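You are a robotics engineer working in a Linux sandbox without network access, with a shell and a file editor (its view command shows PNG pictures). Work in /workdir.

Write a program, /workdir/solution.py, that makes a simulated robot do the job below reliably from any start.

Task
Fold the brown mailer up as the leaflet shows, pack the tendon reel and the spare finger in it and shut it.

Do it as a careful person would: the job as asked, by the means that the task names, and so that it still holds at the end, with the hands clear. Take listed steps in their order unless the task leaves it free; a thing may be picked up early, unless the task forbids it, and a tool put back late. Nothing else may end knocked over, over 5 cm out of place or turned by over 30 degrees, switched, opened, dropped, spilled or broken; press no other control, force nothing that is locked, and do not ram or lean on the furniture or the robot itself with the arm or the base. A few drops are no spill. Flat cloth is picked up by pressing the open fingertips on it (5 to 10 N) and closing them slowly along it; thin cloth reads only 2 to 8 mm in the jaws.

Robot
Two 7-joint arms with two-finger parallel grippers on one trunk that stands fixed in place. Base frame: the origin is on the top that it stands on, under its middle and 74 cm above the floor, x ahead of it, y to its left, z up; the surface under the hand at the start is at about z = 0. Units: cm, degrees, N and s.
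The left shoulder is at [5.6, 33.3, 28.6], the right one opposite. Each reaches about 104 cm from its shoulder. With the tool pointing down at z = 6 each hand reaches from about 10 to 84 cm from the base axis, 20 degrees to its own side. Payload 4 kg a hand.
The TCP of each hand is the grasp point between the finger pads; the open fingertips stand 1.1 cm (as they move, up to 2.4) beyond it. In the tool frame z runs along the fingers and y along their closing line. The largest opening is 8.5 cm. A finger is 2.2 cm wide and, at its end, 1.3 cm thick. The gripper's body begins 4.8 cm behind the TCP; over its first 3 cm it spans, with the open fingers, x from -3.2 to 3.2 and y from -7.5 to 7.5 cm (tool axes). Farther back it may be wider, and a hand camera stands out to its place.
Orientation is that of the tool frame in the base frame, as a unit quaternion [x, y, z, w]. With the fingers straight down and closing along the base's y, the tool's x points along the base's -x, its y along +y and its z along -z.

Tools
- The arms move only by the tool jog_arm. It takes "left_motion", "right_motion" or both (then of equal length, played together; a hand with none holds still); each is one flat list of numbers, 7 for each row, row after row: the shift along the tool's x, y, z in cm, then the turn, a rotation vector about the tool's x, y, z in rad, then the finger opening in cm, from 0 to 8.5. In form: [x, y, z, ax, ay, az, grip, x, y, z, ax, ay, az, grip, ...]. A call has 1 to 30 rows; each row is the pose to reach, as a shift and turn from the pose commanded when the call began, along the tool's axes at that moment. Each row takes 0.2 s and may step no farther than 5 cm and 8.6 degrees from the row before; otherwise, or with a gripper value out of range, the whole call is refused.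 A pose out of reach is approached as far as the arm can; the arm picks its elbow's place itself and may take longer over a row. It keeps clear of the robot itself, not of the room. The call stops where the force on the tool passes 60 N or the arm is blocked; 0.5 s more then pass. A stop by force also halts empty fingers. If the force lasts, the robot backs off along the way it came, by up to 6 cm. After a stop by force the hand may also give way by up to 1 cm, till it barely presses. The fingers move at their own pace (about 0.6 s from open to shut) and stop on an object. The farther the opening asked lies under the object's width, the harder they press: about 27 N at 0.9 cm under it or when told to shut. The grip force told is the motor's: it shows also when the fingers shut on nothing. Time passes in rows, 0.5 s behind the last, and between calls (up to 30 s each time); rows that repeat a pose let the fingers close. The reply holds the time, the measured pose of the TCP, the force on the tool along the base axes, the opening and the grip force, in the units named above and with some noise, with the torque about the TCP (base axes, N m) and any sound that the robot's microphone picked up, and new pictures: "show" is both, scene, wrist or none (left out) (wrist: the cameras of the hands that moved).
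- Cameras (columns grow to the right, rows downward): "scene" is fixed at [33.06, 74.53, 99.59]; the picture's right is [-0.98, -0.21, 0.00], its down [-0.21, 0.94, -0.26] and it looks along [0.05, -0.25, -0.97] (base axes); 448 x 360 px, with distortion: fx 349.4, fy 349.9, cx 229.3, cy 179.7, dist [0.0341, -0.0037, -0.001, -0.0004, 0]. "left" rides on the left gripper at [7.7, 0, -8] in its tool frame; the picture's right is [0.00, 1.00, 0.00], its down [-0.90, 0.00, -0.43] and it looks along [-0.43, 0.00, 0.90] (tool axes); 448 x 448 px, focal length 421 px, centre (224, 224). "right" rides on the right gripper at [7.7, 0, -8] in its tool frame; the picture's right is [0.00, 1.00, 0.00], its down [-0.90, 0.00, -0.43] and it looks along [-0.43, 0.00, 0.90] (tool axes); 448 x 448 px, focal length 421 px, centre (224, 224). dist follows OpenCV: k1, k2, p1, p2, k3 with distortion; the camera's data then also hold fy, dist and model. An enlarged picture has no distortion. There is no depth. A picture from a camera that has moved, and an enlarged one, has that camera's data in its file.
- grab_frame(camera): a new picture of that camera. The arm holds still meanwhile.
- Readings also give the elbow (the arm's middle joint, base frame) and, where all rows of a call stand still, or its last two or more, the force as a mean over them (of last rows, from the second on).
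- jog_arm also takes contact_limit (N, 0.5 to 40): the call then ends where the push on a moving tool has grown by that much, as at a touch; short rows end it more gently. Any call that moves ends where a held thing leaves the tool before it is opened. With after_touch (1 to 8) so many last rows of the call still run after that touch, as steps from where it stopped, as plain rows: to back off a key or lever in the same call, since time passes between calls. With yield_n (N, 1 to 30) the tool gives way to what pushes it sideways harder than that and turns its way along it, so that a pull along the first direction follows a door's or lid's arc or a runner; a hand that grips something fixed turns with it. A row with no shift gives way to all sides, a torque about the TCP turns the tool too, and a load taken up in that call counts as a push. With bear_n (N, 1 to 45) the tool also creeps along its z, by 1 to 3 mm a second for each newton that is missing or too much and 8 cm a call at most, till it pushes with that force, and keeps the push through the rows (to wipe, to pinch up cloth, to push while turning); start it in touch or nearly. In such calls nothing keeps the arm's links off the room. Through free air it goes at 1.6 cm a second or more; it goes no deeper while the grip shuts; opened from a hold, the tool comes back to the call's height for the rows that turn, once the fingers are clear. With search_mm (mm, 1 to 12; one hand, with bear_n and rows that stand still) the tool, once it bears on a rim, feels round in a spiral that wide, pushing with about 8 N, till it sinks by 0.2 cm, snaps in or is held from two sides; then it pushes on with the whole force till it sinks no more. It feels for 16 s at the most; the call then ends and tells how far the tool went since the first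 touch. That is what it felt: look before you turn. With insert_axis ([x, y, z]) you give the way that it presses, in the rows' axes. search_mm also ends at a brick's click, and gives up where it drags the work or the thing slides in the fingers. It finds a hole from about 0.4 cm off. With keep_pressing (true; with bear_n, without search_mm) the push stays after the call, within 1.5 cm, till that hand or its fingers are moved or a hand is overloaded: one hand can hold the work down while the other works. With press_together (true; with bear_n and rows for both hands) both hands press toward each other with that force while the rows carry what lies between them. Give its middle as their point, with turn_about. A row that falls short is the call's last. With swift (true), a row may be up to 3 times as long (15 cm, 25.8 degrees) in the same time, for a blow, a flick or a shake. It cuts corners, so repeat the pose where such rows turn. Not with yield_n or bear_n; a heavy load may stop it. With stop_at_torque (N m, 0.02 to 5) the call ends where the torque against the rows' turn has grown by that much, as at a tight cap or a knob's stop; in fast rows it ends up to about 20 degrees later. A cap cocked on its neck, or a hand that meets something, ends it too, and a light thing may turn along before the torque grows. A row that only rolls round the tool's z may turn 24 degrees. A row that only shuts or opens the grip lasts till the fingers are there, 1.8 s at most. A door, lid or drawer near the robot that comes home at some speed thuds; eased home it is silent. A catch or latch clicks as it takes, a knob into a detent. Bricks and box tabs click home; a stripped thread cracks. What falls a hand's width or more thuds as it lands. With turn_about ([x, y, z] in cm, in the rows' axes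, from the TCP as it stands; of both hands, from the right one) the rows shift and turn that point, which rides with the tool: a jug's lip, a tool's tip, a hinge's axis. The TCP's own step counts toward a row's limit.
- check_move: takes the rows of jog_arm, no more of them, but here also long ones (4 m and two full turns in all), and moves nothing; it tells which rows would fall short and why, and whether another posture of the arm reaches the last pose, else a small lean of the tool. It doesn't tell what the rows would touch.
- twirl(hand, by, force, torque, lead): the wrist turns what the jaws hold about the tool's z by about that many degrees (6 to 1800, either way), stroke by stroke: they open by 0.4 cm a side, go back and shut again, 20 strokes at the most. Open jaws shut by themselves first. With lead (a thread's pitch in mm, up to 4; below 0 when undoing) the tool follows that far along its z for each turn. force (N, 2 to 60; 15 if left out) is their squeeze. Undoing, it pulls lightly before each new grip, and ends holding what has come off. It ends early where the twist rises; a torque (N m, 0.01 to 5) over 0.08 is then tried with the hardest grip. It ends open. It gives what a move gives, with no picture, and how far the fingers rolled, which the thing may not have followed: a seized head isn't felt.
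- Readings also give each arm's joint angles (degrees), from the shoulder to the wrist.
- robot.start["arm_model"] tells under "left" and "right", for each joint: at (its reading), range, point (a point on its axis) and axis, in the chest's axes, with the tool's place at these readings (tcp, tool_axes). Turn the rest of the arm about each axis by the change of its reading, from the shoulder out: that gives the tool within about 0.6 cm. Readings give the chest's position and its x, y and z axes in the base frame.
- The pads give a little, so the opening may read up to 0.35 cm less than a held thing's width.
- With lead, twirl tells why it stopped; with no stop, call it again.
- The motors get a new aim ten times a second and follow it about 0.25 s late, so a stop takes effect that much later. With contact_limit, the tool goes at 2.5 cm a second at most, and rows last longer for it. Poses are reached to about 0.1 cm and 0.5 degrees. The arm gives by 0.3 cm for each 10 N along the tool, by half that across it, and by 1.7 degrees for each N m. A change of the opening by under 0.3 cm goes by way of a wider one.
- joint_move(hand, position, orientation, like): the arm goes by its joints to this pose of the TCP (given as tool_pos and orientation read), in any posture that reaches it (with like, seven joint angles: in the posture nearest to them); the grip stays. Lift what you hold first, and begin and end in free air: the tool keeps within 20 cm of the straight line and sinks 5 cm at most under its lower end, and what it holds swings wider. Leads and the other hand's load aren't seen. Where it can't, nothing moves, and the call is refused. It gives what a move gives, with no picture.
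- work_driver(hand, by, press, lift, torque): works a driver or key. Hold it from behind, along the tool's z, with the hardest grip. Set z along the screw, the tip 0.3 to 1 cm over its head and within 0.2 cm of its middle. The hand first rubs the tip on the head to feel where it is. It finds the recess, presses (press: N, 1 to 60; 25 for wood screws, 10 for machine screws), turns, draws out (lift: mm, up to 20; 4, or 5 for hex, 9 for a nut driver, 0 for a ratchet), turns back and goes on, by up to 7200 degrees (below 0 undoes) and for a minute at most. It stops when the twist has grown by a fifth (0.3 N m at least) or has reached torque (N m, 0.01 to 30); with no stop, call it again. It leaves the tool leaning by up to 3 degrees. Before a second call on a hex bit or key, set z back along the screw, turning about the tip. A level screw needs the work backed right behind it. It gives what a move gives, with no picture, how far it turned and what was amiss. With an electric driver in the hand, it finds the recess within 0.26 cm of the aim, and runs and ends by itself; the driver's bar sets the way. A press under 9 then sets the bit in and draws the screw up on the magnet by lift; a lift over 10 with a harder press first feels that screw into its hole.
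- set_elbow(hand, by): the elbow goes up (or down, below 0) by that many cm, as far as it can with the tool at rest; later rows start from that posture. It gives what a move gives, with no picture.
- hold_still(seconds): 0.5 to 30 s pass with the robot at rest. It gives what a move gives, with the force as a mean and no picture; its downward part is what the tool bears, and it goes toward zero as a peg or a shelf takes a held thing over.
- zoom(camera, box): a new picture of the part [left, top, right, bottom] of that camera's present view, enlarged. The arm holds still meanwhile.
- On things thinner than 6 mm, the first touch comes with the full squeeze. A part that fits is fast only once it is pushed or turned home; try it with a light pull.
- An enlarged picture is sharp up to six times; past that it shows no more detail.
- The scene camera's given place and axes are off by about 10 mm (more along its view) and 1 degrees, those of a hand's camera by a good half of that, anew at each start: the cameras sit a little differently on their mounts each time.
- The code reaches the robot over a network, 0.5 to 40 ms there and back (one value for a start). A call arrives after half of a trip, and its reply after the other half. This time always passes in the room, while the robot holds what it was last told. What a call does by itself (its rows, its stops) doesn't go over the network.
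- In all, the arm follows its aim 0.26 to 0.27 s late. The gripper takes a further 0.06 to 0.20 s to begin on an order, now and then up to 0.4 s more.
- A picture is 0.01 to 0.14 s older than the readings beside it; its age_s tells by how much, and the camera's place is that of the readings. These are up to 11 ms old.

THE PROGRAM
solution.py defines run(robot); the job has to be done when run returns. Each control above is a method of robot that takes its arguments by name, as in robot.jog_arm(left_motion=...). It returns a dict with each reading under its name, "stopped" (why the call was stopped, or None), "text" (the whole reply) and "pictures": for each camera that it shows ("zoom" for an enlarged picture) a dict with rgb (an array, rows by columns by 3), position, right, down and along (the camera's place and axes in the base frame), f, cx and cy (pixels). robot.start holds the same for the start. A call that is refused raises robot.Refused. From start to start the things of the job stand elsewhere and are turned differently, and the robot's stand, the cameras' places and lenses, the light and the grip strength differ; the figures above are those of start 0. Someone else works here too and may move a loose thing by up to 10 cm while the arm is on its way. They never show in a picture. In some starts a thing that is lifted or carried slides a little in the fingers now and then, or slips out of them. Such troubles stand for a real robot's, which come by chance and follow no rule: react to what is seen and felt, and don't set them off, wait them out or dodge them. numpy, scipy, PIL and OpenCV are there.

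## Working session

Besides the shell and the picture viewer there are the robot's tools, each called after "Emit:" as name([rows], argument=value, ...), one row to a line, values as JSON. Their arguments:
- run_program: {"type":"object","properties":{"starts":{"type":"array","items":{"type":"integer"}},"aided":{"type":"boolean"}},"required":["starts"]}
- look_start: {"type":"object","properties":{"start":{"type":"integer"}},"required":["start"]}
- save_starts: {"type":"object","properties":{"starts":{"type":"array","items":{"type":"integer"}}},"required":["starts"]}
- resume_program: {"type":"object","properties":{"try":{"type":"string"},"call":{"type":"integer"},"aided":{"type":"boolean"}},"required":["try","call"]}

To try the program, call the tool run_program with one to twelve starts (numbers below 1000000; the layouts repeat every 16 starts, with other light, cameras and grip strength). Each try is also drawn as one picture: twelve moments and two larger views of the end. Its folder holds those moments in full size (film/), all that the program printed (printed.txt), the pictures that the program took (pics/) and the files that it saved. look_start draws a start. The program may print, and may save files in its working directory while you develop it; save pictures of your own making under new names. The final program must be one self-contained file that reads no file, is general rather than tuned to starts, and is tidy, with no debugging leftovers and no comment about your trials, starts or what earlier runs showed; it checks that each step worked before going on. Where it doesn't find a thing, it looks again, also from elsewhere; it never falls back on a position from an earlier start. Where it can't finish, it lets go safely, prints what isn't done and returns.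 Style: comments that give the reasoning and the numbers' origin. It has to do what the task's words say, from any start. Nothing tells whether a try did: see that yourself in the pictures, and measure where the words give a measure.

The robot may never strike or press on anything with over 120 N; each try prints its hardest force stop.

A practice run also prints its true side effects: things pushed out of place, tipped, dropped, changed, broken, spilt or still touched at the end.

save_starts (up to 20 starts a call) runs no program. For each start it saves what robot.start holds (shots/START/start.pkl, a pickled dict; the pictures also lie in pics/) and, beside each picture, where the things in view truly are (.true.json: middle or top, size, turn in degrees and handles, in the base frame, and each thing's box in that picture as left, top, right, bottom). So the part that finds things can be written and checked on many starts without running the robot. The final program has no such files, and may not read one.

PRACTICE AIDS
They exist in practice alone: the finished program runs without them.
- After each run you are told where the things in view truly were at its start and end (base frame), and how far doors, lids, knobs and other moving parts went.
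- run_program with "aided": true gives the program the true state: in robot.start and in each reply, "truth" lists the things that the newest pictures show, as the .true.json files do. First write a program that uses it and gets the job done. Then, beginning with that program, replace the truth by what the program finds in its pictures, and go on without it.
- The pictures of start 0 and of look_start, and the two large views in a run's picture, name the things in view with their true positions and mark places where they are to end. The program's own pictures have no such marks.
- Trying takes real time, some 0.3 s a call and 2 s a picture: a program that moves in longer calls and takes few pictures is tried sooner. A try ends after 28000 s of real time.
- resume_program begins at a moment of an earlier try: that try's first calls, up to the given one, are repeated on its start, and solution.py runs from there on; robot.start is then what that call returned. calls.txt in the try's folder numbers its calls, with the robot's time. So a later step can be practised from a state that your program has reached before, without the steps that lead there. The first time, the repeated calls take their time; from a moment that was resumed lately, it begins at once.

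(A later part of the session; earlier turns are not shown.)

```bash
cd /workdir; cut -c1-170 runs/080_start13/log.txt | tail -n +2; cat /tmp/m12.txt; grep -v "find\|glance\|hold \|item\|bend " /tmp/mock/12/log.txt | cut -c1-150
```

```text
  66s c44 == 0 raise the front wall [112s] [ 12.6  10.9 -80.6]
  78s c46   item spare finger [ 33.05  34.99 -44.57] 1.00 [0.  0.  0.4]
  80s c48   item tendon reel [19.02 32.37  0.  ] 0.96 [ 0.1  0.1 85. ]
  80s c48   slide 57.0 [ 12.56  10.9  -80.56] [ 24.56 -36.1  -80.56]
  91s c52   glance1 prior [ 0.   0.1 -0.6] fit [0.  0.2 0.3] 0.92/0.41 free 0.92 
  99s c57   hold right base [-3.   1.9  0.7] lean 35 g 6.39
 145s c71   find2 prior [ 15.3  -1.1 -23.5] err [0.1 0.1 0.4] 0.17/0.12 0.98/0.07  
 145s c71   TROUBLE no place where the hands can do it
 151s c75   find3 prior [0.1 0.1 0.4] err [-0.1  0.1  0.3] 0.99/0.05 fw=0(0) 
 151s c75   NOT DONE
 151s c75 PRINT Trying again to raise the front wall: no place where the hands can do it.
 151s c75   slide 20.0 [ 17.16 -22.6  -56.7 ] [ 28.16 -36.6  -56.7 ]
 164s c78   glance4 prior [-0.1  0.1  0.3] fit [-0.2 -0.1 -0.3] 1.00/0.29 free 1.00 
 173s c84   hold left base [-6.5  5.5  0. ] lean 0 g 6.32
 185s c87    stop: stopped in row 6 (left hand): the held thing left the tool; the commanded pose is now the measured one
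 198s c95   find5 prior [ 3.9  1.  -5.4] err [0.1 0.1 0.1] 0.47/0.09 0.98/0.05  
 198s c95   TROUBLE no place where the hands can do it
 204s c99   find6 prior [0.1 0.1 0.1] err [0.2 0.  0.1] 0.98/0.05 fw=1(0) 
 204s c99   NOT DONE
 204s c99 PRINT Trying again to raise the front wall: no place where the hands can do it.
 204s c99   slide 7.0 [ 24.92 -34.2  -50.94] [ 29.92 -39.2  -50.94]
 228s c105   glance7 prior [0.2 0.  0.1] fit [0.1 0.  0.4] 1.00/0.15 free 1.00 
 236s c110   hold left flap [-17.7   0.    0.3] lean 0 g 5.08
 251s c119   find8 prior [ 4.4  0.6 -0.4] err [ 0.2  0.  -0.2] 0.52/0.07 0.99/0.05  
 269s c125   glance9 prior [ 0.2  0.  -0.2] fit [ 0.2 -0.3 -0.5] 0.98/0.14 free 0.98 
 277s c130   hold left base [-3.4  3.6  0.7] lean 35 g 6.69
 277s c130   bend right m 0.6 axis [ 0.5 -0.   0.9] cam [ 0. -1. -0.] tip [ -3.2 -12.2   0.3]
 306s c144    stop: stopped in row 5 (left hand): the held thing left the tool; the commanded pose is now the measured one
 322s c153   find10 prior [ 0.3  0.2 -0.3] err [ 0.1  0.  -0.2] 0.99/0.05 fw=70(71) 
 322s c153 == 1 raise the back wall [607s] [ 26.5 -36.4 -51.2]
 322s c153   slide 39.0 [ 26.46 -36.4  -51.16] [ 32.46 -21.4  168.84]
 344s c157    ~ left hand out of reach, approached as far as the arm can: row 7 (row 7: the arm would meet the other arm; short by 3.3 cm and 5.0 
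 351s c161   glance11 prior [ 0.1  0.  -0.2] fit [ 0.  -0.1 -0.2] 0.99/0.17 free 0.97 
 356s c163   hold left pinch [-4.  -5.1  3.4] lean 0 g 0.22
 378s c173   find12 prior [ 0.  -0.1 -0.3] err [-0.2  0.1 -0.5] 0.99/0.05  
 396s c180   glance13 prior [-0.2  0.1 -0.5] fit [-0.4  0.1 -0.5] 0.83/0.06 free 0.86 
 403s c184   hold left flap [17.6  0.   0.3] lean 20 g 7.32
 403s c184   bend right m 2.3 axis [-0.2 -0.   1. ] cam [ 0. -1.  0.] tip [ 4.5 27.8  0.2]
 435s c198    stop: stopped in row 5 (left hand): the held thing left the tool; the commanded pose is now the measured one
 448s c207   find14 prior [-0.1  0.4 -0.6] err [ 0.   0.  -0.4] 0.98/0.05 bw=61(59) lid=16(17) 
 448s c207 == 2 set the back wall upright [846s] [  32.4  -21.2 -191.4]
 448s c207 PRINT Giving up: dev stop. Not done: set the back wall upright; fold in the left back ear; fold in the left front ear; fold in the right back ear; fold in the 
 448s c207 end [846s, cpu 73, 454 MB] rwing=0 tf=1 lid=17 rbe=0 bw=59 lwing=0 row=0 rwt=-0 riw=0 lbe=0 low=0 lwt=-0 liw=0 fw=71 rfe=-1 lfe=-1
6
calibration views 6
  22s c8 survey [ 17.5  20.1 -76. ] [0. 0. 0.] Table(yaw=-135, low=array([-65.5, -26. ]), high=array([54.5, 44. ])) [  47.7    7.7 -130. ] [(array([ 2
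  22s c8 == 0 raise the front wall [4s] [ 17.5  20.1 -76. ]
  25s c10   slide 55.0 [ 17.5  20.1 -76. ] [-21.5 -18.9 -76. ]
 102s c33       no route 1 left [-134.   49.    7.  -34.   -8.  -32.] [-90.  38.  34.  -0.  -0.  -0.] 0 1.2s
 102s c33       no route 2 left [-134.   49.    7.  -34.   -8.  -32.] [-90.  38.  27.  -0.  -0.  90.] 0 1.2s
 102s c33       no route 3 left [-134.   49.    7.  -34.   -8.  -32.] [-90.  38.  34.  -0.  -0.  -0.] 0 1.1s
 102s c33       no route 4 left [-134.   49.    7.  -34.   -8.  -32.] [-90.  38.  27.  -0.  -0.  90.] 0 1.2s
 107s c35       no route 5 left [-131.   56.   31.  -14.   14.  -49.] [-113.   58.    7.   34.    8.  127.] 0 0.0s
 107s c35       no route 6 right [ 89.  16.  30.  20.  -0. -89.] [162.  43.   6.   6.  16.  33.] 0 0.0s
 107s c35       no route 7 left [-131.   56.   31.  -14.   14.  -49.] [-113.   58.    7.   34.    8.  127.] 0 1.5s
 107s c35       no route 8 left [-131.   56.   31.  -14.   14.  -49.] [-113.   58.    7.   34.    8.  127.] 0 1.5s
 107s c35       no route 9 left [-150.   54.   34.   -0.   -0.  -90.] [-113.   58.    7.   34.    8.  127.] 0 1.1s
 107s c35       no route 10 left [-131.   56.   31.  -14.   14.  -49.] [-66.  30.  34.  -0.  -0. -90.] 0 1.2s
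 107s c35       no route 11 left [-131.   56.   31.  -14.   14.  -49.] [30. 30. 34. -0. -0. -0.] 0 1.7s
 107s c35       no route 12 left [-131.   56.   31.  -14.   14.  -49.] [30. 30. 34. -0. -0. -0.] 0 1.4s
 107s c35       no route 13 left [-131.   56.   31.  -14.   14.  -49.] [-112.   59.    7.   34.    8.  126.] 0 0.0s
 107s c35       no route 14 right [ 89.  16.  30.  20.  -0. -89.] [ 162.   43.    6.    6.   16. -147.] 0 0.0s
 107s c35       no route 15 left [-131.   56.   31.  -14.   14.  -49.] [-112.   59.    7.   34.    8.  126.] 0 1.2s
 107s c35       no route 16 left [-131.   56.   31.  -14.   14.  -49.] [-112.   59.    7.   34.    8.  126.] 0 1.2s
 107s c36       no route 17 left [-150.   54.   34.   -0.   -0.  -90.] [-112.   59.    7.   34.    8.  126.] 0 1.3s
 159s c55 == 1 raise the back wall [32s] [-21.5 -18.9 -76. ]
 159s c55   slide 38.0 [-21.5 -18.9 -76. ] [-21.5 -21.9  84. ]
 172s c63       no route 18 left [-90.  38.  34.   0.  -0.  90.] [-109.   65.   12.   14.   -5.  -89.] 0 1.1s
 172s c63       no route 19 right [167.  34.  12. -14.   5.  -4.] [42. 54. 34. -0. -0. -0.] 0 1.3s
 178s c64       no route 20 left [30. 30. 34.  0. -0.  0.] [-109.   65.   12.   14.   -5.  -89.] 0 1.4s
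 178s c64       no route 21 right [167.  34.  12. -14.   5.  -4.] [42. 54. 34. -0. -0. -0.] 0 1.2s
 178s c64   TROUBLE no free way to the card
 184s c68       no route 22 right [150.  48.  31. -20.   0.  30.] [175.  30.  29.  -0. -38.   5.] 0 0.9s
 184s c68       no route 23 right [150.  48.  31. -20.   0.  30.] [175.  30.  29.  -0. -38.   5.] 0 0.9s
 184s c68       no route 24 right [150.  48.  31. -20.   0.  30.] [175.  30.  29.  -0. -38.   5.] 0 0.9s
 184s c68       no route 25 right [150.  48.  31. -20.   0.  30.] [175.  30.  29.  -0. -38.   5.] 0 0.9s
 184s c68       no route 26 right [150.  48.  31. -20.   0.  30.] [175.  30.  29.  -0. -38.   5.] 0 0.9s
 184s c68       no route 27 right [150.  48.  31. -20.   0.  30.] [162.  27.  34.  -0. -38. -42.] 0 0.9s
 184s c68       no route 28 right [150.  48.  31. -20.   0.  30.] [162.  27.  34.  -0. -38. -42.] 0 0.9s
 184s c68       no route 29 right [150.  48.  31. -20.   0.  30.] [162.  27.  34.  -0. -38. -42.] 0 0.9s
 184s c68       no route 30 right [150.  48.  31. -20.   0.  30.] [162.  27.  34.  -0. -38. -42.] 0 0.9s
 184s c68       no route 31 right [150.  48.  31. -20.   0.  30.] [162.  27.  34.  -0. -38. -42.] 0 0.9s
 184s c68       no route 32 right [150.  48.  31. -20.   0.  30.] [168.  30.  32.  -0. -38. -18.] 0 0.9s
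 184s c68       no route 33 right [150.  48.  31. -20.   0.  30.] [168.  30.  32.  -0. -38. -18.] 0 0.9s
 184s c68       no route 34 right [150.  48.  31. -20.   0.  30.] [168.  30.  32.  -0. -38. -18.] 0 0.9s
 184s c69       no route 35 right [150.  48.  31. -20.   0.  30.] [168.  30.  32.  -0. -38. -18.] 0 0.9s
 184s c69       no route 36 right [150.  48.  31. -20.   0.  30.] [168.  30.  32.  -0. -38. -18.] 0 0.9s
 190s c71    look 46 1 tries 16 13.9s
 190s c71   NOT DONE
 190s c71 PRINT Trying again to raise the back wall: no free way to the card.
 190s c71   slide 24.0 [-19.5  -21.12 -17.67] [-22.5  -24.12  82.33]
 218s c80       no route 37 right [150.  30.  34.   0.  -0.  -0.] [-177.   24.   11.  -17.  -25.   53.] 0 3.6s
 218s c80       no route 38 right [150.  30.  34.   0.  -0.  -0.] [-177.   24.   11.  -17.  -25.   53.] 0 3.2s
 218s c80       no route 39 right [150.  30.  34.   0.  -0.  -0.] [-177.   24.   11.  -17.  -25.   53.] 0 4.0s
 218s c80       no route 40 right [150.  30.  34.   0.  -0.  -0.] [-177.   24.   11.  -17.  -25.   53.] 0 3.9s
 226s c83       no route 41 right [150.  30.  34.   0.  -0.  -0.] [-177.   24.   11.  -17.  -25.   53.] 0 3.6s
 226s c83       no route 42 right [150.  30.  34.   0.  -0.  -0.] [-177.   24.   11.  -17.  -25.   53.] 0 3.5s
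 226s c83       no route 43 right [150.  30.  34.   0.  -0.  -0.] [-177.   24.   11.  -17.  -25.   53.] 0 3.0s
 226s c83       no route 44 right [150.  30.  34.   0.  -0.  -0.] [-177.   24.   11.  -17.  -25.   53.] 0 3.2s
 226s c84       no route 45 right [150.  30.  34.   0.  -0.  -0.] [-177.   24.   11.  -17.  -25.   53.] 0 3.7s
 226s c84   TROUBLE no free way to the card
 232s c86   NOT DONE
 232s c86 PRINT Trying again to raise the back wall: no free way to the card.
 232s c87   slide 7.0 [-19.17 -24.79  55.67] [-22.17 -24.79  85.67]
 232s c88       no route 46 right [ 130.   26.   32.   20.   -0. -100.] [-177.   24.   11.  -17.  -25.   53.] 0 3.5s
 232s c88       no route 47 right [ 130.   26.   32.   20.   -0. -100.] [-177.   24.   11.  -17.  -25.   53.] 0 4.2s
 232s c88       no route 48 right [ 130.   26.   32.   20.   -0. -100.] [-177.   24.   11.  -17.  -25.   53.] 0 3.6s
 232s c89       no route 49 right [ 130.   26.   32.   20.   -0. -100.] [-177.   24.   11.  -17.  -25.   53.] 0 4.1s
 232s c89       no route 50 right [ 130.   26.   32.   20.   -0. -100.] [-177.   24.   11.  -17.  -25.   53.] 0 4.1s
 233s c90       no route 51 right [ 130.   26.   32.   20.   -0. -100.] [-177.   24.   11.  -17.  -25.   53.] 0 3.9s
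 233s c90       no route 52 right [ 130.   26.   32.   20.   -0. -100.] [-177.   24.   11.  -17.  -25.   53.] 0 4.5s
 233s c90       no route 53 right [ 130.   26.   32.   20.   -0. -100.] [-177.   24.   11.  -17.  -25.   53.] 0 4.7s
 233s c91       no route 54 right [ 130.   26.   32.   20.   -0. -100.] [-177.   24.   11.  -17.  -25.   53.] 0 4.1s
 233s c91       no route 55 right [ 130.   26.   32.   20.   -0. -100.] [-177.   24.   11.  -17.  -25.   53.] 0 3.1s
 233s c91   TROUBLE no free way to the card
 238s c93   NOT DONE
 238s c93 PRINT Trying again to raise the back wall: no free way to the card.
 238s c94   slide 7.0 [-19.17 -24.79  55.67] [-22.17 -24.79  85.67]
 238s c95       no route 56 right [150.  46.  37.   0.   0. -30.] [-177.   24.   11.  -17.  -25.   53.] 0 4.4s
 238s c95       no route 57 right [150.  46.  37.   0.   0. -30.] [-177.   24.   11.  -17.  -25.   53.] 0 4.5s
 238s c95       no route 58 right [150.  46.  37.   0.   0. -30.] [-177.   24.   11.  -17.  -25.   53.] 0 3.3s
 238s c96       no route 59 right [150.  46.  37.   0.   0. -30.] [-177.   24.   11.  -17.  -25.   53.] 0 3.7s
 238s c96       no route 60 right [150.  46.  37.   0.   0. -30.] [-177.   24.   11.  -17.  -25.   53.] 0 3.4s
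 239s c97       no route 61 right [150.  46.  37.   0.   0. -30.] [-177.   24.   11.  -17.  -25.   53.] 0 3.5s
 239s c97       no route 62 right [150.  46.  37.   0.   0. -30.] [-177.   24.   11.  -17.  -25.   53.] 0 3.9s
 239s c97       no route 63 right [150.  46.  37.   0.   0. -30.] [-177.   24.   11.  -17.  -25.   53.] 0 3.9s
 239s c97       no route 64 right [150.  46.  37.   0.   0. -30.] [-177.   24.   11.  -17.  -25.   53.] 0 3.3s
 239s c98       no route 65 right [150.  46.  37.   0.   0. -30.] [-177.   24.   11.  -17.  -25.   53.] 0 3.8s
 239s c98   TROUBLE no free way to the card
 244s c100   NOT DONE
 244s c100 PRINT Trying again to raise the back wall: no free way to the card.
 244s c101   slide 7.0 [-19.17 -24.79  55.67] [-22.17 -24.79  85.67]
 244s c102       no route 66 right [ 130.   26.   32.   20.    0. -100.] [-177.   24.   11.  -17.  -25.   53.] 0 3.0s
 244s c102       no route 67 right [ 130.   26.   32.   20.    0. -100.] [-177.   24.   11.  -17.  -25.   53.] 0 3.0s
 244s c102       no route 68 right [ 130.   26.   32.   20.    0. -100.] [-177.   24.   11.  -17.  -25.   53.] 0 3.6s
 244s c102       no route 69 right [ 130.   26.   32.   20.    0. -100.] [-177.   24.   11.  -17.  -25.   53.] 0 3.6s
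 244s c103       no route 70 right [ 130.   26.   32.   20.    0. -100.] [-177.   24.   11.  -17.  -25.   53.] 0 2.7s
 244s c104       no route 71 right [ 130.   26.   32.   20.    0. -100.] [-177.   24.   11.  -17.  -25.   53.] 0 3.6s
 244s c104       no route 72 right [ 130.   26.   32.   20.    0. -100.] [-177.   24.   11.  -17.  -25.   53.] 0 3.8s
 244s c104       no route 73 right [ 130.   26.   32.   20.    0. -100.] [-177.   24.   11.  -17.  -25.   53.] 0 3.9s
 244s c104       no route 74 right [ 130.   26.   32.   20.    0. -100.] [-177.   24.   11.  -17.  -25.   53.] 0 4.1s
 244s c105       no route 75 right [ 130.   26.   32.   20.    0. -100.] [-177.   24.   11.  -17.  -25.   53.] 0 3.2s
 244s c105   TROUBLE no free way to the card
 249s c107   NOT DONE
 249s c107 PRINT Trying again to raise the back wall: no free way to the card.
 249s c109   slide 7.0 [-19.17 -24.79  55.67] [-22.17 -24.79  85.67]
 249s c110       no route 76 right [150.  46.  37.   0.   0. -30.] [-177.   24.   11.  -17.  -25.   53.] 0 5.3s
 249s c110       no route 77 right [150.  46.  37.   0.   0. -30.] [-177.   24.   11.  -17.  -25.   53.] 0 5.2s
 249s c110       no route 78 right [150.  46.  37.   0.   0. -30.] [-177.   24.   11.  -17.  -25.   53.] 0 3.4s
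 249s c111       no route 79 right [150.  46.  37.   0.   0. -30.] [-177.   24.   11.  -17.  -25.   53.] 0 4.7s
 249s c111       no route 80 right [150.  46.  37.   0.   0. -30.] [-177.   24.   11.  -17.  -25.   53.] 0 5.8s
 250s c112       no route 81 right [150.  46.  37.   0.   0. -30.] [-177.   24.   11.  -17.  -25.   53.] 0 5.7s
 250s c112       no route 82 right [150.  46.  37.   0.   0. -30.] [-177.   24.   11.  -17.  -25.   53.] 0 3.5s
 250s c112       no route 83 right [150.  46.  37.   0.   0. -30.] [-177.   24.   11.  -17.  -25.   53.] 0 3.6s
 250s c113       no route 84 right [150.  46.  37.   0.   0. -30.] [-177.   24.   11.  -17.  -25.   53.] 0 6.1s
 250s c113       no route 85 right [150.  46.  37.   0.   0. -30.] [-177.   24.   11.  -17.  -25.   53.] 0 5.4s
 250s c113   TROUBLE no free way to the card
 255s c115   NOT DONE
 255s c115 PRINT Trying again to raise the back wall: no free way to the card.
 255s c117   slide 7.0 [-19.17 -24.79  55.67] [-22.17 -24.79  85.67]
 255s c118       no route 86 right [ 130.   26.   32.   20.   -0. -100.] [-177.   24.   11.  -17.  -25.   53.] 0 3.6s
 255s c118       no route 87 right [ 130.   26.   32.   20.   -0. -100.] [-177.   24.   11.  -17.  -25.   53.] 0 2.9s
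 255s c118       no route 88 right [ 130.   26.   32.   20.   -0. -100.] [-177.   24.   11.  -17.  -25.   53.] 0 3.6s
 255s c118       no route 89 right [ 130.   26.   32.   20.   -0. -100.] [-177.   24.   11.  -17.  -25.   53.] 0 4.6s
 255s c119       no route 90 right [ 130.   26.   32.   20.   -0. -100.] [-177.   24.   11.  -17.  -25.   53.] 0 5.0s
 256s c120       no route 91 right [ 130.   26.   32.   20.   -0. -100.] [-177.   24.   11.  -17.  -25.   53.] 0 4.7s
 256s c120       no route 92 right [ 130.   26.   32.   20.   -0. -100.] [-177.   24.   11.  -17.  -25.   53.] 0 3.7s
 256s c120       no route 93 right [ 130.   26.   32.   20.   -0. -100.] [-177.   24.   11.  -17.  -25.   53.] 0 2.9s
```

View /workdir/v/a.png

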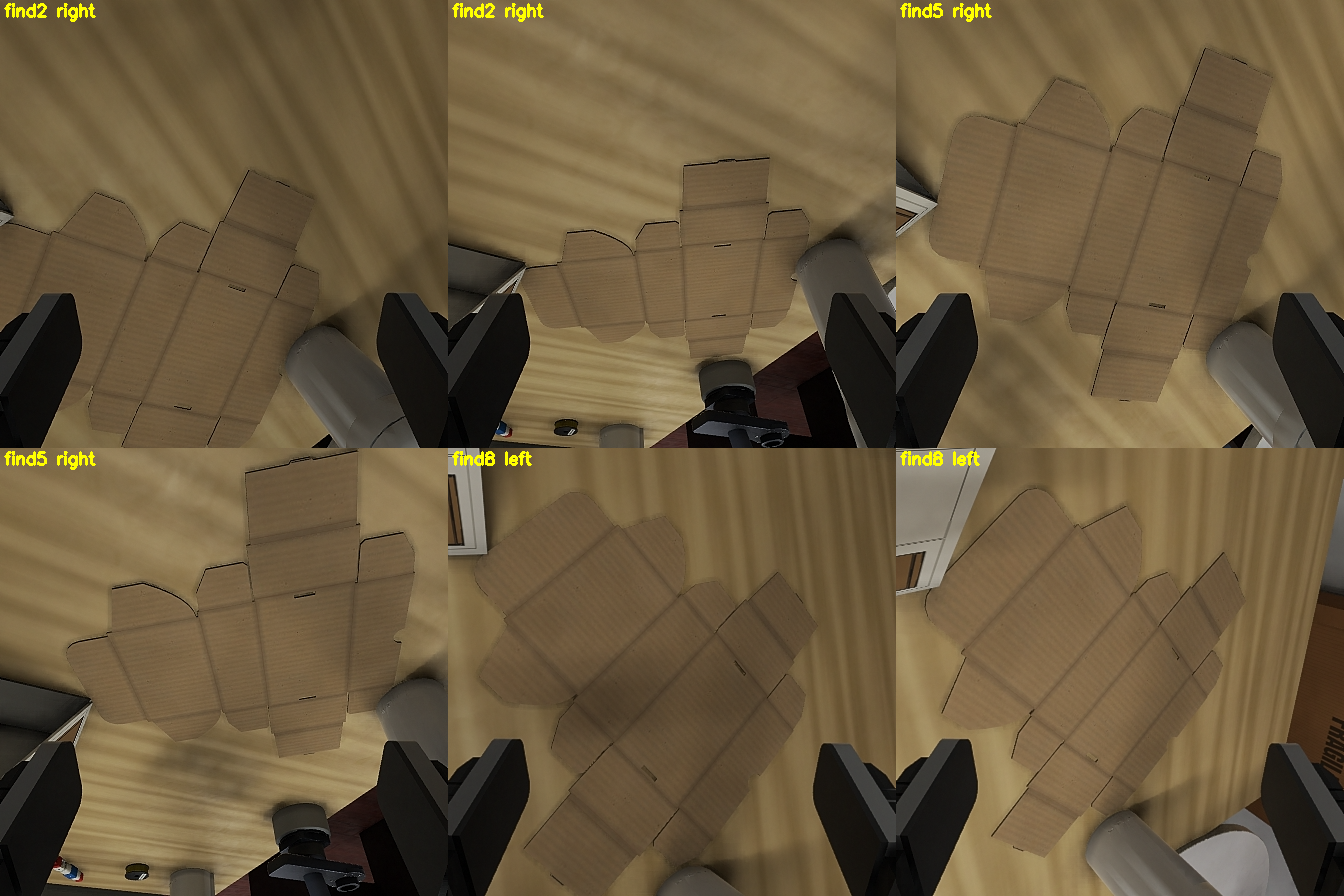

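```bash
cd /workdir && wc -l src/*.py && cat build && cat mocks && free -m
```

```text
   319 src/a_core.py
   685 src/b_strokes.py
   436 src/c_plan.py
   156 src/d_arms.py
   449 src/e_views.py
   277 src/f_looking.py
   646 src/g_job.py
  2968 total
#!/bin/sh
# ./build [FLAG=value ...] [dev/xN.py] : src parts + development logging (+ experiment);  ./build final : the program alone
if [ "$1" = final ]; then cat src/[a-g]_*.py > solution.py
else { cat src/[a-g]_*.py; for a in "$@"; do case "$a" in dev/x*.py) ;; *.py) cat "$a";; *) echo "$a";; esac; done; cat dev/log.py; for a in "$@"; do case "$a" in dev/x*.py) cat "$a";; esac; done; } > solution.py; fi
python -m py_compile solution.py
#!/bin/sh
# ./mocks S... : two at a time
export OMP_NUM_THREADS=1 OPENBLAS_NUM_THREADS=1
printf '%s\n' "$@" | xargs -P2 -I{} sh -c 'timeout 540 python dev/mock.py {} 2>&1 | tail -3 | cut -c1-150; grep -c TROUBLE /tmp/mock/{}/log.txt'
               total        used        free      shared  buff/cache   available
Mem:            3987         320        3546          13         349        3667
Swap:              0           0           0
```

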